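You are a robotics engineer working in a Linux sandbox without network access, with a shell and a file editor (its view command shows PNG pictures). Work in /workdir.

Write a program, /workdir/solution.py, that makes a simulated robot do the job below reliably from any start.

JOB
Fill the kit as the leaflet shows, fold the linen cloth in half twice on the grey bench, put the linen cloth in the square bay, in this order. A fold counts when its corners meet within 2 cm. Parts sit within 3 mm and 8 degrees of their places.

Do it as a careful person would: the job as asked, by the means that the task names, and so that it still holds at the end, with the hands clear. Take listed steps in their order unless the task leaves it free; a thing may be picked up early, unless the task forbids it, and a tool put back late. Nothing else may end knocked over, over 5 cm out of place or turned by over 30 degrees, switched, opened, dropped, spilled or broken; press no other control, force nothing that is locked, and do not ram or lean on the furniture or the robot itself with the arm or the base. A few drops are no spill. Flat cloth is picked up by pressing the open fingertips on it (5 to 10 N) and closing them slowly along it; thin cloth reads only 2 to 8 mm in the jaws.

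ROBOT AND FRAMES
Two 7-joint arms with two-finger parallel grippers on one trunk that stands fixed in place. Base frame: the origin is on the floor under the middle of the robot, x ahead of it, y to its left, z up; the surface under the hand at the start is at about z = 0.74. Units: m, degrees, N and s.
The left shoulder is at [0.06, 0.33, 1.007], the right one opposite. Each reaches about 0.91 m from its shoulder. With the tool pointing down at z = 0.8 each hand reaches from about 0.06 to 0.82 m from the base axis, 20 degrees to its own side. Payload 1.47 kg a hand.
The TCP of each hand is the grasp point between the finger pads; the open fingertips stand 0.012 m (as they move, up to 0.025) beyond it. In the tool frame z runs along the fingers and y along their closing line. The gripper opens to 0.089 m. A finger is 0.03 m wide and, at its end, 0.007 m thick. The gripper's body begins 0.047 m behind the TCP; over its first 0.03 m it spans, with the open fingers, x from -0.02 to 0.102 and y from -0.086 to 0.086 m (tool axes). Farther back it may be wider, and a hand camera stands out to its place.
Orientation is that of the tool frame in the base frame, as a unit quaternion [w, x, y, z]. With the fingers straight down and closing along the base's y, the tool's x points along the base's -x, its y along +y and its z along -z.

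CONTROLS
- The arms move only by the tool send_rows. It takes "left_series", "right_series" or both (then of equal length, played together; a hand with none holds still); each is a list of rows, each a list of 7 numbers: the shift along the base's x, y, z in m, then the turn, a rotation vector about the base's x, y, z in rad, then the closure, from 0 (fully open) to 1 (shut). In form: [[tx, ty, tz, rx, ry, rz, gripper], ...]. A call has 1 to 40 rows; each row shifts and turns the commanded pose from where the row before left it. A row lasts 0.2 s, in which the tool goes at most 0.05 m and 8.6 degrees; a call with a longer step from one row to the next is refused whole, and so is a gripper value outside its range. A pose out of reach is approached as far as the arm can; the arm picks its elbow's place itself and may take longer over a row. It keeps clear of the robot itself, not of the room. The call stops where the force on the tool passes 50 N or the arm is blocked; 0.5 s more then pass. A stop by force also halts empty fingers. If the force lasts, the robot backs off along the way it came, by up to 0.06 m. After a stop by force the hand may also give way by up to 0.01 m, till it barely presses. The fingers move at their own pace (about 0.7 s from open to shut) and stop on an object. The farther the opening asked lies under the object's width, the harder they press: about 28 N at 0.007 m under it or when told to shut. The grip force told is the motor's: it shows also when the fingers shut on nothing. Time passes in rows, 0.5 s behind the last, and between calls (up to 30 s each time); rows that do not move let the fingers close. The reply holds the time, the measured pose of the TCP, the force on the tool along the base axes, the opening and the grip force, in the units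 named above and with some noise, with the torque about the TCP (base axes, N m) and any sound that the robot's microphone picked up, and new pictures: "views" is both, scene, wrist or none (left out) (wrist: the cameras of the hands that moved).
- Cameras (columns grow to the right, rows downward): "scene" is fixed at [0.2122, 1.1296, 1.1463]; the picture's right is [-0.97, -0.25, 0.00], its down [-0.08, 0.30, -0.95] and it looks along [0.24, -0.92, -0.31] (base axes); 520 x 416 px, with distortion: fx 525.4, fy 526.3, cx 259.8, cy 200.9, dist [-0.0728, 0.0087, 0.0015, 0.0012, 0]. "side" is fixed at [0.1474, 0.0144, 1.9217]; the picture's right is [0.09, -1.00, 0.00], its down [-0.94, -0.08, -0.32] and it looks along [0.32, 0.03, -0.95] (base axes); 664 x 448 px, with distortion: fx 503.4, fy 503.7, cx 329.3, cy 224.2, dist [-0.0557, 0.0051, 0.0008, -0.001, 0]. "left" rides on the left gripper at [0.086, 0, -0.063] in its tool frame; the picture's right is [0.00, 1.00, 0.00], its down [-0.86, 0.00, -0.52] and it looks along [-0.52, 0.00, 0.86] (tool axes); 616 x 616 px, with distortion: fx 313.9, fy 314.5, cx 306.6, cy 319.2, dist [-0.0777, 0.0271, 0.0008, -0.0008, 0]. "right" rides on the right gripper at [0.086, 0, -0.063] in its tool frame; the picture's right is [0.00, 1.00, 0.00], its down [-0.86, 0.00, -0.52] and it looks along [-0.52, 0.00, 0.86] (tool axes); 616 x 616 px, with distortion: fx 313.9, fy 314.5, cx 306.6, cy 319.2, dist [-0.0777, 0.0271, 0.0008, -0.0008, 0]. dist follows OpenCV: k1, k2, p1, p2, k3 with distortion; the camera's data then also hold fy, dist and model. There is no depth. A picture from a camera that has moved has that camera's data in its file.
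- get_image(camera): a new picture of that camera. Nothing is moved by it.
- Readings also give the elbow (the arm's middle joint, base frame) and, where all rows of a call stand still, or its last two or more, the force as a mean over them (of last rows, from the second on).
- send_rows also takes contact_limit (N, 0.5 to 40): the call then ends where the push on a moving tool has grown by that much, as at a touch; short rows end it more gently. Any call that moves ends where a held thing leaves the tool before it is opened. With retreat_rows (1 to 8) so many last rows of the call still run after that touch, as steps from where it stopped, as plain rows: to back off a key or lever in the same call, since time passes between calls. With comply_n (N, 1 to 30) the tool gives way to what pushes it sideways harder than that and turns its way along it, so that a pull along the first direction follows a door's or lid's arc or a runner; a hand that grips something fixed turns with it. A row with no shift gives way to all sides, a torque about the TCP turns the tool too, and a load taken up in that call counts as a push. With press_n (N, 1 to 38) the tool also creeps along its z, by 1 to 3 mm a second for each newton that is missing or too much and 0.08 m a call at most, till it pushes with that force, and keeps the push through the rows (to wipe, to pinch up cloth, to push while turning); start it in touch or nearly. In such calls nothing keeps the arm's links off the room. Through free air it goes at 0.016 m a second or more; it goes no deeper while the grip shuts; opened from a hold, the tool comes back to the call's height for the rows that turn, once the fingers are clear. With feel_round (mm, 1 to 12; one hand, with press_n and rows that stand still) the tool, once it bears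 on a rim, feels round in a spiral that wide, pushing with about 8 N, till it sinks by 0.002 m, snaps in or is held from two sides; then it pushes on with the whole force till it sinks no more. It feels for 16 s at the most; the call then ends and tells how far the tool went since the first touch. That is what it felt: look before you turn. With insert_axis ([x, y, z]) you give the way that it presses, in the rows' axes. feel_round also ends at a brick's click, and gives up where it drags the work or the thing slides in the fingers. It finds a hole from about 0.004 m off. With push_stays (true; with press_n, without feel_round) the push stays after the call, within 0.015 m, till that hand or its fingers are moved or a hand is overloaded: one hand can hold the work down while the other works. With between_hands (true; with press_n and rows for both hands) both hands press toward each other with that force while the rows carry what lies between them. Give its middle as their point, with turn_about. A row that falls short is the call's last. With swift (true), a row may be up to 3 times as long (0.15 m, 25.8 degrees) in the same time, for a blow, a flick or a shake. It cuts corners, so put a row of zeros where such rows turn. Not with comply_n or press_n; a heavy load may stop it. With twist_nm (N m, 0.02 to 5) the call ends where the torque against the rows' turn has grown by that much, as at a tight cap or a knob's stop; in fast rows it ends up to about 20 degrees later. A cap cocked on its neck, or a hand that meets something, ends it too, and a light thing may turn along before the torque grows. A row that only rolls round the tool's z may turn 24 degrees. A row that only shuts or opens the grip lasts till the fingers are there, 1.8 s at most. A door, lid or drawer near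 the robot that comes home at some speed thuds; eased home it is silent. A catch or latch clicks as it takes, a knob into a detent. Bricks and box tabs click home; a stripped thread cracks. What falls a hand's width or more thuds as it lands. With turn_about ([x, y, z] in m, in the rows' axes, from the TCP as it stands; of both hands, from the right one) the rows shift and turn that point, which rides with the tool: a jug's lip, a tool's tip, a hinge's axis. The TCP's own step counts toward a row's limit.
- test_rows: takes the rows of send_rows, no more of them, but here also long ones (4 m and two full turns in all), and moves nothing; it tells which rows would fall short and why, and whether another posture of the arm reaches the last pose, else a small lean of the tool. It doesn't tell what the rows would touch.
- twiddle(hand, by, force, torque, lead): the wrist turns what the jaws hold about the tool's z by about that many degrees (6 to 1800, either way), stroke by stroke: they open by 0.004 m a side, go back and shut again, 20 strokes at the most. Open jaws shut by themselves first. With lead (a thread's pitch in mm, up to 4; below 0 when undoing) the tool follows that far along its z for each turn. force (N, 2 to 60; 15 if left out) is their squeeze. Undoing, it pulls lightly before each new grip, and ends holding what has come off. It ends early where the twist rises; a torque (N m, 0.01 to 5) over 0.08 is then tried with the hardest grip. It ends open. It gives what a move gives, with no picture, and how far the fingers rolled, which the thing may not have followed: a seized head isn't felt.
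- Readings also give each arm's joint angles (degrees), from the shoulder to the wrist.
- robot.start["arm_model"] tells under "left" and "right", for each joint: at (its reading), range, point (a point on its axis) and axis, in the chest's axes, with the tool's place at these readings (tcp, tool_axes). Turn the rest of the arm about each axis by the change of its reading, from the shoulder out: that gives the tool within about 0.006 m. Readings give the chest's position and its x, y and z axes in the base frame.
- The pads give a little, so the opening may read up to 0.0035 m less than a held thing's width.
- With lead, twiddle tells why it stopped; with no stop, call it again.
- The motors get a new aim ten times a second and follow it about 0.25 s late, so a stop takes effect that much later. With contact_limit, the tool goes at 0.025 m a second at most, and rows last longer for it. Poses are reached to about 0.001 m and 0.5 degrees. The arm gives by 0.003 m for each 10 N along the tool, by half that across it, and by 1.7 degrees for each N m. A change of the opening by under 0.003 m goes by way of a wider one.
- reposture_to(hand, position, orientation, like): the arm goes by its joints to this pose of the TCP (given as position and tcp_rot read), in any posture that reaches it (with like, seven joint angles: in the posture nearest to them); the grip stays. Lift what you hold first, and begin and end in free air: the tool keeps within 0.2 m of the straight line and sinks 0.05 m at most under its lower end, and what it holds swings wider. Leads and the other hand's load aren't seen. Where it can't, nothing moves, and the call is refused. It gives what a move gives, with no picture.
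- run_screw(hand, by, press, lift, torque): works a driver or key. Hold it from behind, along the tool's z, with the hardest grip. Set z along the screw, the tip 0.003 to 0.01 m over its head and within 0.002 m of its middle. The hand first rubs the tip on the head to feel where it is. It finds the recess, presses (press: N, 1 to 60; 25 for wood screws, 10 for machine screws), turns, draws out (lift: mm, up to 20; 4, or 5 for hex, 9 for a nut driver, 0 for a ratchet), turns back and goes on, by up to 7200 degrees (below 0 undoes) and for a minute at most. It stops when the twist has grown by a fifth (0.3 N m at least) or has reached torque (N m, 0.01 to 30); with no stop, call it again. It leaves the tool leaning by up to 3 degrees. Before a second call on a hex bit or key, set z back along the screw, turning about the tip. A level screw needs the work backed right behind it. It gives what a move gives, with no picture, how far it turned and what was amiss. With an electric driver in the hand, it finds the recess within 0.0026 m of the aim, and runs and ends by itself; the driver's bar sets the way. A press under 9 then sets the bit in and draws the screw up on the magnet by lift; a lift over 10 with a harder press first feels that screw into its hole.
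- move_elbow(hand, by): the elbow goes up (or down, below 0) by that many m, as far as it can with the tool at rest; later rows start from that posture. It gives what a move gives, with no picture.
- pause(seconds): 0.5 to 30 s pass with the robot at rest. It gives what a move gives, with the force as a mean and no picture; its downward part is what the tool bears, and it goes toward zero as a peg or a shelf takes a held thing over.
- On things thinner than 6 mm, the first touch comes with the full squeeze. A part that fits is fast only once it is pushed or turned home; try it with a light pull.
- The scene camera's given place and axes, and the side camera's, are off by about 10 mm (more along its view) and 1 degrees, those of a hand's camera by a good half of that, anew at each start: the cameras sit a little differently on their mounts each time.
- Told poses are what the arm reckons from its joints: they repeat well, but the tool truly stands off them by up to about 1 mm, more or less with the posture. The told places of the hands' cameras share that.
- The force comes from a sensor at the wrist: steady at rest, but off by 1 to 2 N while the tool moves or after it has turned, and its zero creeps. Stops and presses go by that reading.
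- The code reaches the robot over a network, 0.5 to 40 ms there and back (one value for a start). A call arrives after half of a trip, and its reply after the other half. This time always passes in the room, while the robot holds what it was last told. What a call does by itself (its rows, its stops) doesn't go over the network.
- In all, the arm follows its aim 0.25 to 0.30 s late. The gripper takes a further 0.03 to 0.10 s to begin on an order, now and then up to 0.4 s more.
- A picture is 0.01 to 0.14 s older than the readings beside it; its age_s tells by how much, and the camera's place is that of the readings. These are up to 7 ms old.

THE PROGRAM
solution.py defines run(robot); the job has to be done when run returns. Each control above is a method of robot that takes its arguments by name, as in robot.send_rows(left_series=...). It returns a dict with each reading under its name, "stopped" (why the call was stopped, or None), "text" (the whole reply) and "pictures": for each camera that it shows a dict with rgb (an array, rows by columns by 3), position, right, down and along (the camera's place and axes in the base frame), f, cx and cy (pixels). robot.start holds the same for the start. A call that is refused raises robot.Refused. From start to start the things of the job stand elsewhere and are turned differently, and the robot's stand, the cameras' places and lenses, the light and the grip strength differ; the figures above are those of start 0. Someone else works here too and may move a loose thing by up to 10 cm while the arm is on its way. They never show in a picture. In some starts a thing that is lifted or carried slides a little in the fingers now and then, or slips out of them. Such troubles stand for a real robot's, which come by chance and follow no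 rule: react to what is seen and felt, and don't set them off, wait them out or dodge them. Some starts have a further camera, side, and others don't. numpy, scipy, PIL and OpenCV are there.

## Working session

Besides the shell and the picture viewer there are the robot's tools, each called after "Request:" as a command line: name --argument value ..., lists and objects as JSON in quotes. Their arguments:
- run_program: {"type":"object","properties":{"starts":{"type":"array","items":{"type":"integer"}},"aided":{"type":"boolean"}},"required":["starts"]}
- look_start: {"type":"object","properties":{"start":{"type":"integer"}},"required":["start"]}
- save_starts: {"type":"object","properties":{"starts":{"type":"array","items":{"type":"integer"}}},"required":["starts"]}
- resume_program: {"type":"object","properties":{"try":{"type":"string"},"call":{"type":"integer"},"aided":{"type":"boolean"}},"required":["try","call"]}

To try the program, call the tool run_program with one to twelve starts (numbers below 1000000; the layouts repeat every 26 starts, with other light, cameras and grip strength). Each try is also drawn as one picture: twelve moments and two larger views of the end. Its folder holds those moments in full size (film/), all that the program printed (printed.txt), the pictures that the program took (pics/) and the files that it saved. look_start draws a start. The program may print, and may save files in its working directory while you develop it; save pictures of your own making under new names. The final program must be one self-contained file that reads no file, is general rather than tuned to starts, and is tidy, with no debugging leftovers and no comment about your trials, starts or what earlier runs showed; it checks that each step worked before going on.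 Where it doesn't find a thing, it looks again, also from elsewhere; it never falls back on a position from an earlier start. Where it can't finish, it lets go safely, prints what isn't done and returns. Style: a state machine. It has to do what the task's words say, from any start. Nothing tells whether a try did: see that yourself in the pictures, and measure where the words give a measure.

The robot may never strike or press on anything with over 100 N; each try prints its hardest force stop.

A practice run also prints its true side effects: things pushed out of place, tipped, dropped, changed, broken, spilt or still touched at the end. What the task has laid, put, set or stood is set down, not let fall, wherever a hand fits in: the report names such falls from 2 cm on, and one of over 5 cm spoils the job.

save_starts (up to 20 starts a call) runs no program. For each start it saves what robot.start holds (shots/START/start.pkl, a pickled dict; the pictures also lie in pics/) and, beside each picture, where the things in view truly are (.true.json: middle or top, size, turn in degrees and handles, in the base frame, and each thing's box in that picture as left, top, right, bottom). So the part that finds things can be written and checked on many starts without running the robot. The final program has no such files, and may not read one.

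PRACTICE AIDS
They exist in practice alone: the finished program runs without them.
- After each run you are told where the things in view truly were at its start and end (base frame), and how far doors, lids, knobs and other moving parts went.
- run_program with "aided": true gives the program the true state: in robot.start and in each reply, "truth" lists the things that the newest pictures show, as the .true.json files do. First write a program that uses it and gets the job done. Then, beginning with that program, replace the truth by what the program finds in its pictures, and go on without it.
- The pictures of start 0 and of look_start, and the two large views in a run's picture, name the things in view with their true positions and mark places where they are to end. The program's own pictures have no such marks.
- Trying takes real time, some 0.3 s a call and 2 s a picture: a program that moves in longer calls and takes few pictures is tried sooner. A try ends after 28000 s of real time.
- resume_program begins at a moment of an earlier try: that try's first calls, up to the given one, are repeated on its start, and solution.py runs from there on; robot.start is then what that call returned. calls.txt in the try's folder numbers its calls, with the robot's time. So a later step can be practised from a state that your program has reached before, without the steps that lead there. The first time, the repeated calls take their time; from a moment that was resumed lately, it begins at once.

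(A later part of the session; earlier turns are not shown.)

```bash
cd /workdir && cat src/h_cloth.py src/z_job.py
```

```text
# --------------------------------------------------------------------------
# Seeing the cloth
# --------------------------------------------------------------------------

CLOTH_SIDE = 0.27
CELL = 0.001
MAP_ORIGIN = np.array([BENCH_FRONT + 0.002, BENCH_END + 0.01])
MAP_GRID = level_grid(np.arange(MAP_ORIGIN[0], 0.42, CELL), np.arange(MAP_ORIGIN[1], BAY_Y[1] + 0.006, CELL), 0.0)
TAN_HUE = (0.19, -0.335)
BLUE_HUE = (-0.34, 0.30)


@dataclass
class Corner:
    """A corner of the cloth's outline, with the directions of its two edges."""
    tip: np.ndarray
    edges: np.ndarray  # the bluer one first
    blue: np.ndarray  # for each edge, how much of it is lined by a stripe
    score: float

    @property
    def inward(self):
        return unit(self.edges.sum(0))

    @property
    def striped(self):
        return self.blue[0] > 0.6 and self.blue[1] < 0.5


@dataclass
class Box:
    """The smallest rectangle around the cloth's outline."""
    middle: np.ndarray
    back: np.ndarray  # toward the edge that trailed when the cloth was laid
    depth: float
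    width: float

    @property
    def across(self):
        return np.cross(self.back, UP)

    def at(self, back, across):
        """The point at these shares of the way from the middle to the sides."""
        return self.middle + back * self.depth / 2 * self.back + across * self.width / 2 * self.across


def disc(radius):
    return cv2.getStructuringElement(cv2.MORPH_ELLIPSE, (2 * radius + 1,) * 2)


def bench_hue(hues):
    """The least tan of the frequent hues."""
    if len(hues) < 100:
        raise Trouble("the bench does not show")
    tries = hues[::len(hues) // 50]
    counts = np.sum(norm(hues - tries[:, None]) < 0.08, 1)
    frequent = tries[counts > 0.3 * counts.max()]
    best = frequent[np.argmin(frequent @ TAN_HUE)]
    return np.median(hues[norm(hues - best) < 0.15], 0)


class ClothMap:
    """The bay and the bench right of it from above: where it shows, where there is cloth, and where its stripes."""

    def __init__(self, kit, shown, cloth, blue):
        self.kit, self.shown, self.cloth, self.blue = kit, shown, cloth, blue
        mask = cv2.morphologyEx(np.uint8(cloth > 0.5), cv2.MORPH_OPEN, disc(1))
        contours = cv2.findContours(mask, cv2.RETR_EXTERNAL, cv2.CHAIN_APPROX_NONE)[0]
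        contour = max(contours, key=cv2.contourArea, default=np.zeros((1, 1, 2), np.int32))
        self.mask = cv2.drawContours(np.zeros_like(mask), [contour], 0, 1, -1)
        self.area = self.mask.sum() * CELL ** 2
        if self.area < 0.004:
            raise Trouble("the cloth does not show")
        self.outline = self.to_base(contour[:, 0])
        self.middle = self.to_base(np.argwhere(self.mask).mean(0)[::-1])

    @classmethod
    def of_bench(cls, view, kit):
        ground = kit.to_base(MAP_GRID)
        ground[..., 2] = kit.surface(ground) + 0.001
        shown = (view.sample(view.clear, ground) > 0.99) & (kit.surface(ground, 0.003) <= BOARD_Z)
        hue = view.sample(view.tones, ground)[..., 1:]
        hue = hue - bench_hue(hue[shown & (ground[..., 2] < BOARD_Z)][::20])
        redder_than_tan = hue @ unit((-TAN_HUE[1], TAN_HUE[0]))
        tan = ramp(hue @ unit(TAN_HUE) / norm(TAN_HUE), 0.25, 0.75)
        tan *= ramp(redder_than_tan, np.where(kit.surface(ground, 0.012) > BENCH_Z, 0.16, 0.5), 0.08)
        blue = ramp(hue @ unit(BLUE_HUE) / norm(BLUE_HUE), 0.2, 0.6)
        return cls(kit, shown, cv2.morphologyEx(np.maximum(tan, blue), cv2.MORPH_CLOSE, disc(2)) * shown, blue * shown)

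    @classmethod
    def of_bay(cls, view, kit):
        """The cloth is less red than wood that is as dark."""
        ground, (x, y, _) = kit.to_base(MAP_GRID + (FLOOR_Z + 0.004) * UP), np.moveaxis(MAP_GRID, -1, 0)
        shown = (view.sample(view.clear, ground) > 0.99) & (abs(x) < KIT_X[1]) & (y > KIT_Y[0])
        if not shown.any():
            raise Trouble("the bay does not show")
        warmth = view.sample(view.tones, ground) @ np.float32([0.3, 1.0, 0.0])
        cloth = ramp(np.percentile(warmth[shown], 80) - blur(warmth, 1.0), 0.05, 0.11)
        return cls(kit, shown, cv2.morphologyEx(cloth * shown, cv2.MORPH_OPEN, disc(4)), np.zeros_like(cloth))

    @classmethod
    def agreed(cls, maps):
        """What several maps have in common."""
        looks = np.sum([each.shown for each in maps], 0)
        cloth = np.min([np.where(each.shown, each.cloth, looks > 0) for each in maps], 0)
        return cls(maps[0].kit, looks > 0, cloth, np.sum([each.blue for each in maps], 0) / np.maximum(looks, 1))

    def to_base(self, pixels):
        places = MAP_ORIGIN + CELL * np.asarray(pixels, float)[..., ::-1]
        return self.kit.to_base(np.concatenate([places, np.full_like(places[..., :1], BENCH_Z)], -1))

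    def at(self, image, points):
        return sample(np.float32(image), ((self.kit.from_base(points)[..., :2] - MAP_ORIGIN) / CELL)[..., ::-1])

    def box(self, toward):
        (x, y), size, angle = cv2.minAreaRect(np.float32(self.outline[:, :2]))
        quarters = round(wrap(bearing(toward) - angle) / 90.0)
        return Box(vec(x, y, BENCH_Z), heading(angle + 90.0 * quarters), size[quarters % 2], size[1 - quarters % 2])

    def gap(self, point):
        return norm((self.outline - point)[:, :2]).min()

    def lies_flat(self, box, depth, width, slack):
        """Whether the cloth fills its box, and that is of this size, or larger by slack at the most."""
        spare = vec(box.depth - depth, box.width - width)
        return self.area > 0.9 * box.depth * box.width and spare.min() > -0.015 and np.all(spare < slack)

    def quadrangle(self, box):
        """Where the lines through the four sides meet, in order round the cloth."""
        lines = []
        for quarter in range(4):
            outward, along = (turn(UP, 90.0 * quarter) @ side for side in (box.back, box.across))
            depth, width = (box.width, box.depth) if quarter % 2 else (box.depth, box.width)
            u, v = ((self.outline - box.middle) @ np.array([along, outward]).T).T
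            side = (abs(u) < 0.36 * width) & (v > depth / 2 - 0.04)
            offset, slope = least_squares(lambda line: 1000.0 * (line[0] + line[1] * u[side] - v[side]),
                                          (depth / 2, 0.0), loss="soft_l1").x
            lines.append(vec((outward - slope * along)[:2], offset))
        pairs = np.stack([lines, np.roll(lines, 1, 0)], 1)
        return box.middle + np.linalg.solve(pairs[..., :2], pairs[..., 2:])[..., 0] @ np.eye(3)[:2]

    def has_moved(self, later, around):
        """Whether a later map shows the outline elsewhere near a place."""
        near = self.outline[(norm(self.outline - around) < 0.1) & (later.at(later.shown, self.outline) > 0.99)]
        return len(near) > 50 and np.percentile([later.gap(point) for point in near[::5]], 35) > 0.007

    @cached_property
    def corners(self):
        """The corners of the outline that are about right-angled, the most clear-cut first."""
        path = ndimage.gaussian_filter1d(self.outline, 1.0, 0, mode="wrap")
        lengths = np.cumsum(norm(path - np.roll(path, 1, 0)))
        reach, found = np.arange(0.004, 0.0221, 0.001), []
        for here in np.arange(0.0, lengths[-1], 0.0015):
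            arms = np.stack([np.interp(here + np.outer((-1, 1), reach), lengths, axis, period=lengths[-1])
                             for axis in path.T], -1)
            middles, edges = arms.mean(1), unit(np.einsum("ijk,j->ik", arms, reach - reach.mean()))
            angle = angle_between(*edges)
            if not 45.0 < angle < 120.0:
                continue
            along = np.linalg.solve(np.column_stack([edges[0, :2], -edges[1, :2]]), (middles[1] - middles[0])[:2])
            tip = middles[0] + along[0] * edges[0]
            inward = unit(edges.sum(0))
            if self.at(self.mask, tip + 0.012 * inward) < 0.5 or self.at(self.shown, tip + 0.01 * circle(8)).min() < 0.5:
                continue
            crooked = np.sqrt(np.mean(norm(np.cross(arms - middles[:, None], edges[:, None])) ** 2))
            flaws = vec((angle - 85.0) / 30.0, crooked / 0.001, norm(self.outline - tip).min() / 0.004)
            sideways = unit(inward - (edges @ inward)[:, None] * edges)
            blue = self.at(self.blue, tip + edges[:, None] * (reach + 0.004)[:, None] + 0.0035 * sideways[:, None]).mean(1)
            order = np.argsort(-blue)
            found.append(Corner(tip, edges[order], blue[order], float(np.exp(-0.5 * flaws @ flaws))))
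        corners = []
        for corner in sorted(found, key=lambda corner: -corner.score):
            if all(norm(corner.tip - other.tip) > 0.015 for other in corners):
                corners.append(corner)
        return corners


class Cloth:
    """The cloth as several views show it."""

    def __init__(self, views, kit):
        self.views, self.maps = views, [ClothMap.of_bench(view, kit) for view in views]
        self.map = ClothMap.agreed(self.maps)

    @cached_property
    def corners(self):
        """Corners that the views agree on, each at its height over the bench, the most clear-cut first."""
        heights, found = np.arange(0.0, 0.04, 0.001), []
        sightings = [(corner, view, corner.tip + np.outer(heights / (view.place[2] - BENCH_Z), view.place - corner.tip))
                     for view, each in zip(self.views, self.maps) for corner in each.corners]
        for corner, _, ray in sightings:
            support = np.array([other.score * np.exp(-0.5 * (norm(other_ray - ray) / 0.004) ** 2)
                                * (other.inward @ corner.inward > 0.7) for other, _, other_ray in sightings])
            level = np.argmax(support.sum(0) - heights)
            weights = support[:, level] / support[:, level].sum()
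            tip, blue = (weights @ np.array(values) for values in zip(*((s[2][level], s[0].blue) for s in sightings)))
            score = support[:, level].sum() / len(self.views) * np.exp(-heights[level] / 0.04)
            found.append((score + 0.1 * corner.score, Corner(tip, corner.edges, blue, score)))
        corners = []
        for _, corner in sorted(found, key=lambda entry: -entry[0]):
            if all(norm((corner.tip - other.tip)[:2]) > 0.02 for other in corners):
                corners.append(corner)
        return corners


# --------------------------------------------------------------------------
# The job
# --------------------------------------------------------------------------

# For each hand: places (x, y, yaw) from which to look for the kit, and views (y on the kit, yaw) to calibrate by.
OVERLOOKS = {"left": ((0.42, 0.2, -200.0), (0.40, 0.05, -230.0), (0.45, 0.3, -160.0)),
             "right": ((0.45, 0.05, -150.0), (0.42, 0.15, -130.0), (0.45, -0.05, -170.0))}
CALIBRATION_LOOKS = {"left": ((0.15, -110.0), (0.02, -190.0), (0.16, -200.0), (0.09, -290.0)),
                     "right": ((0.09, -50.0), (0.09, -130.0), (0.09, -210.0))}


class State(Enum):
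    SIGHT_RIGHT = auto()
    SIGHT_LEFT = auto()
    NEXT_PART = auto()
    SEARCH_PARTS = auto()
    INSPECT_PART = auto()
    PICK_PART = auto()
    PUT_PART = auto()
    RECOVER_PART = auto()
    CHECK_KIT = auto()
    FIND_CLOTH = auto()
    OPEN_CLOTH = auto()
    DRAPE_CLOTH = auto()
    SQUARE_CLOTH = auto()
    FOLD_ONCE = auto()
    FOLD_TWICE = auto()
    STOW_CLOTH = auto()
    CHECK_BAY = auto()
    RECOVER_CLOTH = auto()
    GIVE_UP = auto()
    END = auto()


# For each state: how often it may be entered (for each part), and what follows trouble in it.
RULES = {
    State.SIGHT_RIGHT: (6, State.SIGHT_RIGHT),
    State.SIGHT_LEFT: (6, State.SIGHT_LEFT),
    State.NEXT_PART: (99, State.RECOVER_PART),
    State.SEARCH_PARTS: (14, State.RECOVER_PART),
    State.INSPECT_PART: (12, State.RECOVER_PART),
    State.PICK_PART: (10, State.RECOVER_PART),
    State.PUT_PART: (10, State.RECOVER_PART),
    State.RECOVER_PART: (20, State.RECOVER_PART),
    State.CHECK_KIT: (8, State.RECOVER_PART),
    State.FIND_CLOTH: (60, State.FIND_CLOTH),
    State.OPEN_CLOTH: (30, State.RECOVER_CLOTH),
    State.DRAPE_CLOTH: (15, State.RECOVER_CLOTH),
    State.SQUARE_CLOTH: (10, State.RECOVER_CLOTH),
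    State.FOLD_ONCE: (10, State.RECOVER_CLOTH),
    State.FOLD_TWICE: (8, State.RECOVER_CLOTH),
    State.STOW_CLOTH: (6, State.RECOVER_CLOTH),
    State.CHECK_BAY: (10, State.RECOVER_CLOTH),
    State.RECOVER_CLOTH: (25, State.RECOVER_CLOTH),
    State.GIVE_UP: (1, State.END),
}


class Job:
    """The state machine: each state is the method of its name and returns the next state."""

    def __init__(self, robot):
        self.rig = Rig(robot)
        self.filler = self.folder = self.part = None
        self.squared = self.stowed = False
        self.nudges = 0
        self.visits, self.state = Counter(), State.SIGHT_RIGHT

    def run(self):
        while self.state is not State.END:
            self.visits[self.state, self.part] += 1
            if self.visit > RULES[self.state][0]:
                self.state = State.GIVE_UP
            try:
                self.state = getattr(self, self.state.name.lower())()
            except Trouble as trouble:
                print(f"{self.state.name}: {trouble}")
                self.state = RULES[self.state][1]

    @property
    def visit(self):
        return self.visits[self.state, self.part]

    def sight(self, hand):
        """Find the kit with a hand's camera, and calibrate that on the empty pockets."""
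        x, y, yaw = OVERLOOKS[hand.side][(self.visit - 1) % 3]
        hand.travel(Way(vec(x, y, LOOK_Z), tool_frame(yaw, 12.0)))
        views = [hand.look()]
        score, kit, _ = match_pockets(views[0], LEAFLET, (x, y), 0.3)
        if score < 0.55:
            raise Trouble("the kit does not show")
        for y, yaw in CALIBRATION_LOOKS[hand.side]:
            hand.move(hand.within_reach(viewpoint(kit.at(0.0, y, RIM_Z), 0.25, yaw, 25.0)))
            views.append(hand.look())
        kit, hand.mount_error = calibrate(views, kit.at(0.0, 0.09, 0.0))
        hand.colour_cast = colour_cast(views, kit)
        return kit

    def sight_right(self):
        self.rig.left.travel(parked(self.rig.left, None))
        kit = self.sight(self.rig.right)
        self.rig.right.travel(parked(self.rig.right, kit))
        return State.SIGHT_LEFT

    def sight_left(self):
        self.filler = Filler(self.rig.left, Scene(self.rig, self.sight(self.rig.left)))
        return State.NEXT_PART

    def next_part(self):
        placements = self.filler.scene.placements
        self.part = next((part for part in LEAFLET if part not in self.filler.seated), None)
        if self.part is None:
            return State.CHECK_KIT
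        placement = placements.get(self.part)
        if placement is None or (len(placements) < len(LEAFLET) and self.visits[State.SEARCH_PARTS, self.part] < 3):
            return State.SEARCH_PARTS
        plain = placement.tilt < 1.0 and placement.score > SURE_SCORE and not self.visits[State.PICK_PART, self.part]
        return State.PICK_PART if plain else State.INSPECT_PART

    def search_parts(self):
        self.filler.survey()
        return State.NEXT_PART

    def inspect_part(self):
        self.filler.inspect(self.part)
        return State.NEXT_PART if self.part in self.filler.seated else State.PICK_PART

    def pick_part(self):
        self.filler.pick(self.part)
        return State.PUT_PART

    def put_part(self):
        self.filler.put()
        return State.NEXT_PART

    def recover_part(self):
        filler = self.filler
        filler.rise()
        if filler.grip and not filler.holds():
            filler.grip, filler.lost_at = None, filler.hand.position
        if not filler.grip:
            return State.NEXT_PART
        if self.visits[State.PUT_PART, self.part] % 2 == 0:
            filler.target = filler.parking(self.part)
        return State.PUT_PART

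    def check_kit(self):
        if not self.filler.check_kit():
            return State.NEXT_PART
        self.filler.go(parked(self.rig.left, self.filler.kit))
        self.folder = Folder(self.rig, self.filler.scene)
        return State.END if self.stowed else State.FIND_CLOTH

    def find_cloth(self):
        self.folder.look()
        if self.folder.is_folded_once():
            return State.FOLD_TWICE
        if self.folder.is_open():
            return State.FOLD_ONCE if self.squared else State.SQUARE_CLOTH
        self.squared = False
        return State.OPEN_CLOTH

    def open_cloth(self):
        pinches = self.folder.neighbour_corners()
        if pinches is None:
            return State.DRAPE_CLOTH
        plan = self.folder.plan_opening(pinches)
        if plan.course is not None:
            self.folder.lay(plan)
        elif self.nudges < 3:
            self.nudges += 1
            self.folder.draw_near(pinches[0])
        else:
            return State.DRAPE_CLOTH
        return State.FIND_CLOTH

    def drape_cloth(self):
        self.nudges = 0
        self.folder.drape_by_corner()
        return State.FIND_CLOTH

    def square_cloth(self):
        self.squared = True
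        self.folder.square()
        return State.FIND_CLOTH

    def fold_once(self):
        self.folder.fold_once()
        return State.FIND_CLOTH

    def fold_twice(self):
        if not self.folder.fold_twice():
            raise Trouble("the corners do not meet")
        return State.STOW_CLOTH

    def stow_cloth(self):
        self.folder.stow()
        return State.CHECK_BAY

    def check_bay(self):
        packet = self.folder.look_into_bay()
        self.stowed = self.folder.is_stowed(packet)
        if not self.stowed:
            self.folder.drape(packet.middle, 0.0)
            return State.FIND_CLOTH
        self.rig.right.travel(parked(self.rig.right, self.folder.kit))
        return State.CHECK_KIT

    def recover_cloth(self):
        self.folder.let_go()
        return State.FIND_CLOTH

    def give_up(self):
        print("Not done")
        return State.END


def run(robot):
    Job(robot).run()
```

```bash
cd /workdir && cat src/i_folder.py
```

```text
# --------------------------------------------------------------------------
# Handling the cloth
# --------------------------------------------------------------------------

HOLD_OPENING = 0.001
HOVER = 0.08
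LOOK_Z = 1.06
FREE_Z = 0.9
TRUNK_FRONT = 0.2
LEFT_STANDBY = (0.36, 0.2)
REST_OPENING = 0.035
ATTITUDES = np.array(list(itertools.product((0, 180), range(-60, 61, 15), (0, 15, 30, 42, -15))))
CLOTH_AREAS = ((0.05, -0.38), (0.2, -0.3), (0.2, -0.5), (-0.05, -0.5), (-0.05, -0.28))

# Ends of the nip's paths in the kit's frame, and the paths as distances short of them, heights and tilts.
FOLD_END, BAY_END = (0.0, -0.30), (-0.033, BAY_MIDDLE[1])
FOLD_PATH = ((0.23, 0.17, 35), (0.21, 0.12, 35), (0.158, 0.08, 35), (0.105, 0.057, 35), (0.053, 0.033, 35),
             (0.0, 0.013, 35), (0.0, 0.008, 35))
LIFT_PATH = ((0.02, 0.068, 20), (0.06, 0.2, 0))
BAY_PATH = ((0.175, 0.17, 20), (0.175, 0.12, 25), (0.13, 0.10, 30), (0.08, 0.07, 35), (0.035, 0.04, 35), (0.0, 0.013, 35))


def parked(hand, kit):
    """Where a hand waits out of the other's way."""
    place = vec(0.36, 0.5) if hand.side == "left" else kit.at(-0.03, -0.42, 0.0)[:2]
    return Way(vec(place, LOOK_Z), tool_frame(-180.0))


def holds_cloth(hand):
    return hand.closure > 0.98 and max(0.0006, 0.0003 + FULL_OPENING * (1.0 - hand.closure)) < hand.opening < 0.02


def nip_offset(frame):
    """From the TCP to the lowest edge of the shut fingertips."""
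    return frame @ vec(-0.015 * np.clip(frame[2, 0] / 0.17, -1.0, 1.0), 0.0, TIP_BEYOND_TCP)


@dataclass
class Pinch:
    """Where a hand takes the cloth, and the way in which the ridge between its pads should run."""
    hand: Hand
    point: np.ndarray
    ridge: float
    opening: float
    flap: float = 0.0  # length of the cloth that it takes up ahead of the nip
    slack: float = 0.0  # by how much the ridge may run askew
    force: float = 7.0
    snap: float = 0.0  # opening from which the fingers shut at once, to catch a lower layer too


@dataclass
class Course:
    """A way to draw hanging cloth out flat: the nips' path, with the fingers' tilt toward the trailing cloth."""
    path: np.ndarray
    tilts: np.ndarray
    back: np.ndarray
    ridge: float
    middle: np.ndarray
    cost: float


@dataclass(eq=False)
class Stance:
    """An attitude of the tool (its flip, how far it stands askew, its lean), and its waypoints at a row of places."""
    attitude: np.ndarray
    ways: list
    cost: float

    def way(self, index, lift=0.0, **options):
        return Way(self.ways[index].position + lift * UP, self.ways[index].frame, **options)


@dataclass
class Plan:
    """For each pinch, the hand's stance at it and along the course."""
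    cost: float
    pinches: list = None
    course: Course = None
    takes: list = None
    carries: list = None


def trailing_path(length, run):
    """Distances short of the end, heights and tilts, by which cloth that hangs this long is laid and dragged taut."""
    shares = np.array([1.0, 0.75, 0.5, 0.25, 0.1])
    return [(run + 0.02, length + 0.04, 40.0), *zip(run * shares, length * shares ** 0.8, 40.0 * shares)]


def combing_path(length, run):
    """Likewise for cloth that is lowered in front of the bench and drawn in over its edge."""
    return [(run, length + 0.06, 25.0), (run, 0.05, 25.0), (0.05, 0.025, 5.0)]


class Folder:
    """The steps by which the hands open, fold and carry the cloth."""

    def __init__(self, rig, scene):
        self.rig, self.scene, self.kit = rig, scene, scene.kit
        self.obstacles, self.areas = scene.obstacles(), itertools.cycle(CLOTH_AREAS)
        self.cloth, self.last_seen = None, self.kit.at(*CLOTH_AREAS[0], BENCH_Z)
        self.back, self.doubted = heading(0.0), False

    def has_room(self, stance, opening):
        gaps = np.array([self.scene.gaps(way.position, way.frame, opening, self.obstacles) for way in stance.ways])
        return np.all(gaps > (0.015, -0.003))

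    def are_apart(self, stances, opening):
        """Whether hands that stand so keep clear of each other."""
        return all(self.scene.gaps(one.position, one.frame, opening, gripper_points(other.position, other.frame, opening))[0] > 0.015
                   for one, other in itertools.permutations([stance.ways[0] for stance in stances], 2))

    def course(self, middle, yaw, side, depth, pinch, start, cost):
        """The course that ends with the cloth at its place, and with a last stroke over the pinched flap."""
        back = side * heading(yaw)
        path = np.array([*start, (0.015, 0.01, 0.0), (0.0, 0.003, 0.0), (-pinch.opening, 0.0, 0.0)])
        points = middle + (pinch.flap - depth / 2) * back + path[:, :2] @ np.array([back, UP])
        yaw += self.kit.yaw
        return Course(self.kit.to_base(points), path[:, 2], side * heading(yaw), yaw - 90.0, self.kit.to_base(middle), cost)

    def courses(self, depth, width, pinch, best_side=0):
        """Ways to lay cloth of this size on the bench.

        Seen from the left hand toward the right one, it comes to lie on the left side (1) or on the right (-1)."""
        length = depth - pinch.flap
        for yaw, farther, side in itertools.product((0, 12, 24, 36), (0.0, 0.05, 0.1), (1, -1)):
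            half = abs(turn(UP, yaw)) @ vec(depth, width, 0.0) / 2
            middle = vec(BENCH_FRONT + 0.022 + half[0] + farther, BOARD_Y[0] - 0.025 - half[1], BENCH_Z)
            starts = [(trailing_path(length, length + trail), 0.5 + (0.15 - trail) / 0.04) for trail in (0.15, 0.11, 0.07)]
            if side < 0:
                to_edge = (2 * half[0] + farther + 0.052) / heading(yaw)[0] - pinch.flap
                starts = [(combing_path(length, to_edge), 0.0), *starts[1:]]
            for start, cost in starts:
                cost += yaw / 24.0 + farther / 0.1 + 4.0 * (side == -best_side)
                course = self.course(middle, yaw, side, depth, pinch, start, cost)
                if course.path[:, 0].min() - abs(course.back[1]) * width / 2 > TRUNK_FRONT:
                    yield course

    def stances(self, pinch, points, ridge, tilts):
        """The stances in which a hand reaches all the points, tilted as given, with its ridge running this way."""
        hand = pinch.hand
        for attitude in ATTITUDES[abs(ATTITUDES[:, 1]) <= pinch.slack]:
            flip, askew, lean = attitude
            frames = tilts @ tool_frame(ridge + flip + askew, lean)
            ways = [Way(point - nip_offset(frame), frame) for point, frame in zip(points, frames)]
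            margin = min(hand.reach_margin(way.position, way.frame) for way in ways)
            if margin > 0.008 and all(hand.can_take(way.position, way.frame) for way in ways):
                yield Stance(attitude, ways, (askew / 40.0) ** 2 + (lean / 40.0) ** 2 + ramp(margin, 0.03, 0.0))

    def takes(self, pinches):
        """The best ways for the hands to stand at their pinches at one time, a few for each way to face."""
        options = [[stance for stance in self.stances(pinch, (pinch.point, pinch.point + HOVER * UP), pinch.ridge, [np.eye(3)] * 2)
                    if self.has_room(stance, pinch.opening)] for pinch in pinches]
        chosen, counts = [], Counter()
        for stances in sorted(itertools.product(*options), key=lambda stances: sum(stance.cost for stance in stances)):
            flips = tuple(stance.attitude[0] for stance in stances)
            if counts[flips] < 15 and self.are_apart(stances, pinches[0].opening):
                counts[flips] += 1
                chosen.append(stances)
        return chosen

    def plan(self, pinches, span, courses):
        """The best way to lay the cloth by pinches that are held this far apart."""
        def strain(take, carry):
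            flipped, askew, lean = carry.attitude - take.attitude
            return np.inf if flipped else take.cost + carry.cost + (askew / 25.0) ** 2 + (lean / 20.0) ** 2

        @lru_cache(maxsize=None)
        def best_carry(hand, take, carries):
            for carry in sorted(carries, key=lambda carry: strain(take, carry)):
                rolls = [hand.roll(stance.ways[0].position, stance.ways[0].frame) for stance in (take, carry)]
                if strain(take, carry) < best.cost and abs(rolls[1] - rolls[0]) < 170.0 and has_room(carry):
                    return strain(take, carry), carry
            return np.inf, None

        opening, choices, best = pinches[0].opening, self.takes(pinches), Plan(np.inf)
        has_room = lru_cache(maxsize=None)(lambda stance: self.has_room(stance, opening))
        for course in sorted(courses, key=lambda course: course.cost):
            if not choices or course.cost + sum(take.cost for take in choices[0]) > best.cost:
                break
            tilts = np.array([turn(np.cross(course.back, UP), tilt) for tilt in course.tilts])
            options = [tuple(self.stances(pinch, course.path + (index - 0.5) * span * heading(course.ridge), course.ridge, tilts))
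                       for index, pinch in enumerate(pinches)]
            for takes in choices:
                costs, carries = zip(*(best_carry(pinch.hand, *pair) for pinch, *pair in zip(pinches, takes, options)))
                if course.cost + sum(costs) < best.cost and self.are_apart(carries, opening):
                    best = Plan(course.cost + sum(costs), pinches, course, takes, carries)
        return best

    def rise(self, hand, closure=None):
        hand.move(Way(vec(hand.position[:2], max(hand.position[2], FREE_Z)), closure=closure))

    def approach(self, pinch, stance):
        """Bring the fingers over a pinch."""
        hand = pinch.hand
        self.rise(hand, closure_for(pinch.opening))
        if hand is self.rig.left and self.kit.from_base(hand.position)[1] > KIT_Y[1]:
            hand.travel(Way(vec(LEFT_STANDBY, LOOK_Z), tool_frame(-200.0)))
        hand.move(hand.within_reach(stance.way(0, FREE_Z - stance.ways[0].position[2]), 0.008), stance.way(0, HOVER))

    def withdraw_left(self):
        hand = self.rig.left
        if self.kit.from_base(hand.position)[1] < KIT_Y[1]:
            hand.move(Way(hand.position + 0.04 * UP + 0.04 * heading(bearing(hand.shoulder - hand.position))))
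            hand.travel(Way(vec(LEFT_STANDBY, LOOK_Z), tool_frame(-200.0)))
            hand.move(parked(hand, self.kit))

    def check_unmoved(self, pinch):
        """Raise if the cloth no longer lies as it did; a second doubt in a row is put down to the camera's slant."""
        try:
            moved = self.cloth.map.has_moved(ClothMap.of_bench(pinch.hand.look(), self.kit), pinch.point)
        except Trouble:
            moved = True
        self.doubted = moved and not self.doubted
        if self.doubted:
            raise Trouble("the cloth has moved")

    def check_held(self, hands):
        if not all(holds_cloth(hand) for hand in hands):
            raise Trouble("the cloth is not in the fingers")

    def take(self, pinch, stance):
        """Press the open fingertips on the cloth and close them slowly along it."""
        down = stance.way(0, 0.005, step=0.015)
        down.position += (TIP_BEYOND_TCP - tip_beyond(pinch.opening)) * down.frame[:, 2]
        pinch.hand.move(down)
        if pinch.snap:
            closing = [Way(rows=8), Way(closure=closure_for(pinch.snap), rows=int((pinch.opening - pinch.snap) / 0.003)),
                       Way(rows=2), Way(closure=1.0)]
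        else:
            closing = [Way(rows=4), Way(closure=closure_for(HOLD_OPENING), rows=int(pinch.opening / 0.0035))]
        pinch.hand.move(*closing, Way(rows=3), press_n=pinch.force, insert_axis=[0.0, 0.0, -1.0])
        self.check_held([pinch.hand])

    def lay(self, plan):
        """Pinch the cloth, lift it, draw it out along the course, and stroke the pinched ridges down."""
        if plan.course is None:
            raise Trouble("the hands cannot get at the cloth")
        hands, stands = [pinch.hand for pinch in plan.pinches], list(zip(plan.pinches, plan.takes))[::-1]
        for stand in stands:
            self.approach(*stand)
        if len(hands) == 2:
            self.check_unmoved(plan.pinches[1])
        for stand in stands:
            self.take(*stand)
        self.rig.together({hand: [take.way(0, HOVER, step=0.015), carry.way(0, step=0.02), Way(rows=5)]
                           for hand, take, carry in zip(hands, plan.takes, plan.carries)})
        self.check_held(hands)
        self.back, self.last_seen = plan.course.back, plan.course.middle
        self.rig.together({hand: [replace(way, step=0.015) for way in carry.ways[1:-1]]
                           for hand, carry in zip(hands, plan.carries)})
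        self.rig.together({hand: [Way(closure=closure_for(plan.pinches[0].opening), rows=3), Way(rows=2),
                                  carry.way(-1, step=0.008), Way(rows=2), carry.way(-1, HOVER, step=0.02)]
                           for hand, carry in zip(hands, plan.carries)})
        self.withdraw_left()

    def slide(self, strokes):
        """Press shut fingers on the cloth and draw it along; each stroke is a hand, a point and a shift."""
        stands = []
        for hand, point, shift in strokes:
            pinch = Pinch(hand, vec(point[:2], self.kit.surface(point)), bearing(shift) + 90.0, 0.004, slack=60.0)
            points = pinch.point + np.array([np.zeros(3), HOVER * UP, shift])
            stances = [stance for stance in self.stances(pinch, points, pinch.ridge, [np.eye(3)] * 3)
                       if self.has_room(stance, pinch.opening)]
            if not stances:
                raise Trouble("the hands cannot get at the cloth")
            stands.append((pinch, min(stances, key=lambda stance: stance.cost + abs(stance.attitude[2]) / 10.0)))
        for pinch, stance in stands:
            self.approach(pinch, stance)
            pinch.hand.move(stance.way(0, 0.004, step=0.015))
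        self.rig.together({hand: [Way(rows=8), Way(hand.position + shift, step=0.003), Way(rows=3)] for hand, _, shift in strokes},
                          press_n=6.0, insert_axis=[0.0, 0.0, -1.0])
        self.rig.together({hand: [Way(hand.position + HOVER * UP, step=0.02)] for hand, _, _ in strokes})
        self.withdraw_left()

    def look(self):
        """See the cloth from three sides; where it does not show, the next look goes elsewhere."""
        hand, views, yaws = self.rig.right, [], (-110.0, -180.0, -250.0)
        place, self.last_seen = self.last_seen, self.kit.at(*next(self.areas), BENCH_Z)
        self.rise(hand, 0.0)
        for yaw in yaws if hand.roll(hand.position, hand.frame) > 0 else yaws[::-1]:
            way = hand.within_reach(viewpoint(self.on_free_bench(place, 0.15), 0.32, yaw, 15.0, 12.0))
            hand.move(way) if views else hand.travel(way)
            views.append(hand.look())
        self.cloth = Cloth(views, self.kit)
        self.last_seen = self.cloth.map.middle
        if norm(self.on_free_bench(self.last_seen, 0.15) - self.on_free_bench(place, 0.15)) > 0.09:
            raise Trouble("the cloth lies at the edge of the pictures")

    def on_free_bench(self, point, margin):
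        """The nearest place on the bench right of the kit that lies this far from its ends."""
        x, y, _ = self.kit.from_base(point)
        return self.kit.at(np.clip(x, BENCH_FRONT + margin / 2, 0.25), np.clip(y, BENCH_END + margin, BOARD_Y[0] - margin / 2), BENCH_Z)

    def is_open(self):
        return self.cloth.map.lies_flat(self.cloth.map.box(self.back), CLOTH_SIDE, CLOTH_SIDE, 0.03)

    def is_folded_once(self):
        return self.cloth.map.lies_flat(self.cloth.map.box(self.back), CLOTH_SIDE / 2, CLOTH_SIDE, (0.016, 0.024))

    def corner_pinch(self, hand, corner, edge, sign):
        along, across = corner.edges[edge], corner.edges[1 - edge]
        point = corner.tip + 0.017 * along + 0.014 * across
        return Pinch(hand, vec(point[:2], self.kit.surface(point)), bearing(sign * along), 0.035, 0.03, 45.0)

    def neighbour_corners(self):
        """Pinches at the two corners that most likely end one edge, or None."""
        def joining_edge(corner, other):
            if corner.striped:
                return int(not other.striped)
            return int(np.argmax(corner.edges @ (other.tip - corner.tip)))

        best, least = None, 0.12
        for pair in itertools.combinations(self.cloth.corners[:6], 2):
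            merit = np.prod([corner.score if corner.striped else 0.55 * corner.score ** 3 for corner in pair])
            if merit > least and 0.09 < norm(pair[0].tip - pair[1].tip) < CLOTH_SIDE + 0.015:
                best, least = sorted(pair, key=lambda corner: norm(corner.tip - self.rig.left.shoulder)), merit
        return best and [self.corner_pinch(self.rig.left, best[0], joining_edge(*best), 1),
                         self.corner_pinch(self.rig.right, best[1], joining_edge(*best[::-1]), -1)]

    def plan_opening(self, pinches):
        return self.plan(pinches, 0.23, self.courses(CLOTH_SIDE, CLOTH_SIDE, pinches[0]))

    def draw_near(self, pinch):
        """Slide the corner of a pinch toward the left hand."""
        corner = min(self.cloth.corners, key=lambda corner: norm(corner.tip - pinch.point))
        point = corner.tip + 0.035 * corner.inward
        toward = self.kit.at(BENCH_FRONT + 0.06, BOARD_Y[0] - 0.06, BENCH_Z) - vec(point[:2], BENCH_Z)
        self.slide([(self.rig.right, point, min(0.06, norm(toward)) * unit(toward))])

    def drape(self, point, ridge):
        """Lift the cloth by one point and draw it out lengthwise, so that other corners come to lie free."""
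        pinch = Pinch(self.rig.right, vec(point[:2], self.kit.surface(point)), ridge, 0.035, 0.03, 60.0)
        courses = list(self.courses(1.25 * CLOTH_SIDE, 0.8 * CLOTH_SIDE, pinch))
        self.lay(min((self.plan([replace(pinch, ridge=ridge + flip)], 0.0, courses) for flip in (0.0, 180.0)),
                     key=lambda plan: plan.cost))

    def drape_by_corner(self):
        """Drape the cloth by a clear-cut corner that lies far from its middle."""
        cloth = self.cloth
        corner = max(cloth.corners, key=lambda corner: corner.score * norm(corner.tip - cloth.map.middle) ** 2, default=None)
        if corner is None:
            self.drape(cloth.map.middle, 0.0)
        else:
            self.drape(corner.tip + 0.022 * corner.inward, bearing(corner.inward) + 90.0)

    def square(self):
        """Laid cloth is askew; stretch its shorter diagonal, by a little more since it springs back."""
        corners = self.cloth.map.quadrangle(self.cloth.map.box(self.back))
        short, long = sorted((corners[0::2], corners[1::2]), key=lambda ends: norm(ends[0] - ends[1]))
        stretch = min(0.04, (norm(long[0] - long[1]) - norm(short[0] - short[1])) / np.sqrt(2.0) + 0.015)
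        left, right = sorted(short, key=lambda corner: norm(corner - self.rig.left.shoulder))
        self.slide([(hand, corner - 0.05 * outward, stretch / 2 * outward) for hand, corner, outward in
                    ((self.rig.right, right, unit(right - left)), (self.rig.left, left, unit(left - right)))])

    def fold_once(self):
        """Lift the open cloth by its middle line and lay it with the half that trailed on top."""
        box, points = self.cloth.map.box(self.back), []
        for end in (-1.0, 1.0):
            local = (self.cloth.map.outline - box.at(0.0, end)) @ np.array([box.back, end * box.across]).T
            back = np.median(local[(local[:, 0] > 0.05) & (abs(local[:, 1] + 0.03) < 0.015), 0]) - CLOTH_SIDE / 2
            across = np.median(local[(abs(local[:, 0] - back) < 0.02) & (local[:, 1] > -0.05), 1]) - 0.012
            points.append(box.at(0.0, end) + back * box.back + across * end * box.across)
        left, right = sorted(points, key=lambda point: norm(point - self.rig.left.shoulder))
        pinches = [Pinch(hand, point, bearing(right - left), 0.04, 0.02) for hand, point in ((self.rig.left, left), (self.rig.right, right))]
        side = int(np.sign(np.cross(right - left, box.back)[2]))
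        self.lay(self.plan(pinches, norm(right - left), self.courses(CLOTH_SIDE / 2, CLOTH_SIDE, pinches[0], side)))

    def draw(self, end, back, path):
        """Lead the right hand's nip through distances short of an end, heights over it and tilts."""
        ways = []
        for distance, height, tilt in path:
            frame = turn(np.cross(back, UP), tilt) @ tool_frame(bearing(back) - 90.0)
            ways.append(Way(end + distance * back + height * UP - nip_offset(frame), frame, step=0.015))
        self.rig.right.move(ways[0], Way(rows=4), *ways[1:])
        self.check_held([self.rig.right])

    def fold_twice(self):
        """Lift both layers by their middle, lay them, and let them rest on the lower finger; tells if the fold is true."""
        hand, box, back = self.rig.right, self.cloth.map.box(self.back), heading(self.kit.yaw - 90.0)
        pinch = Pinch(hand, box.middle, bearing(box.back * -np.sign(box.back[0])), 0.088, force=10.0, snap=0.03)
        stance = min(self.stances(pinch, [pinch.point], pinch.ridge, [np.eye(3)]), default=None,
                     key=lambda stance: stance.cost + stance.attitude[0])
        if stance is None:
            raise Trouble("the hand cannot get at the cloth")
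        self.approach(pinch, stance)
        self.check_unmoved(pinch)
        self.take(pinch, stance)
        hand.move(Way(hand.position + HOVER * UP, step=0.015))
        end = self.kit.at(*FOLD_END, BENCH_Z)
        self.last_seen = end + CLOTH_SIDE / 4 * back
        self.draw(end, back, FOLD_PATH)
        nipped, closing = hand.position, hand.frame[:, 1] * np.sign(hand.frame[:, 1] @ back)
        hand.move(Way(nipped + REST_OPENING / 2 * closing, closure=closure_for(REST_OPENING), rows=6), Way(rows=10))
        packet = ClothMap.of_bench(hand.look(), self.kit)
        hand.move(Way(nipped, closure=closure_for(0.006), rows=6), Way(closure=1.0), Way(rows=2))
        self.check_held([hand])
        return self.is_packet(packet, end, back)

    def is_packet(self, packet, end, back):
        """Whether no layer stands out from the twice folded cloth."""
        along, across = ((packet.outline - end) @ np.array([back, np.cross(back, UP)]).T).T
        return along.max() < 0.14 and np.ptp(across[along > along.max() - 0.05]) < 0.17

    def stow(self):
        """Lift the folded cloth by its crease and draw it into the bay."""
        hand = self.rig.right
        self.draw(self.kit.at(*FOLD_END, BENCH_Z), heading(self.kit.yaw - 90.0), LIFT_PATH)
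        self.draw(self.kit.at(*BAY_END, FLOOR_Z), heading(self.kit.yaw), BAY_PATH)
        drawn_back = hand.position - 0.06 * hand.frame[:, 2]
        hand.move(Way(closure=closure_for(0.02), rows=4), Way(rows=2), Way(drawn_back, step=0.008), Way(drawn_back + 0.05 * UP))

    def look_into_bay(self):
        hand = self.rig.right
        self.rise(hand, 0.0)
        hand.move(hand.within_reach(viewpoint(self.kit.at(*BAY_MIDDLE, FLOOR_Z), 0.25, -150.0, 10.0, 12.0)))
        return ClothMap.of_bay(hand.look(), self.kit)

    def is_stowed(self, packet):
        """Whether the cloth in the bay lies within it and is still folded."""
        places = self.kit.from_base(packet.outline)[:, :2]
        inside = np.all(abs(places - BAY_MIDDLE) < BAY_X[1] + 0.008)
        return inside and packet.lies_flat(packet.box(heading(self.kit.yaw)), CLOTH_SIDE / 2, CLOTH_SIDE / 2, 0.03)

    def let_go(self):
        """Lower the cloth to the bench if it is held, open the fingers and lift the hands clear."""
        left, right = self.rig.left, self.rig.right
        hands = (right, left) if holds_cloth(left) and not holds_cloth(right) else (left, right)
        for hand in hands:
            if hand is hands[1] and holds_cloth(hand):
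                self.last_seen = self.on_free_bench(hand.position, 0.16)
                if hand.position[2] > RIM_Z + 0.03:
                    over = vec(self.last_seen[:2], max(hand.position[2], FREE_Z + 0.05))
                    hand.move(Way(vec(hand.position[:2], over[2])), hand.within_reach(Way(over, hand.frame), 0.008))
                    hand.move(Way(vec(hand.position[:2], BENCH_Z + 0.04), step=0.01), contact_limit=5.0)
            hand.move(Way(closure=min(hand.closure, closure_for(0.035)), rows=3), Way(rows=2))
            self.rise(hand)
            if hand is left:
                self.withdraw_left()
```

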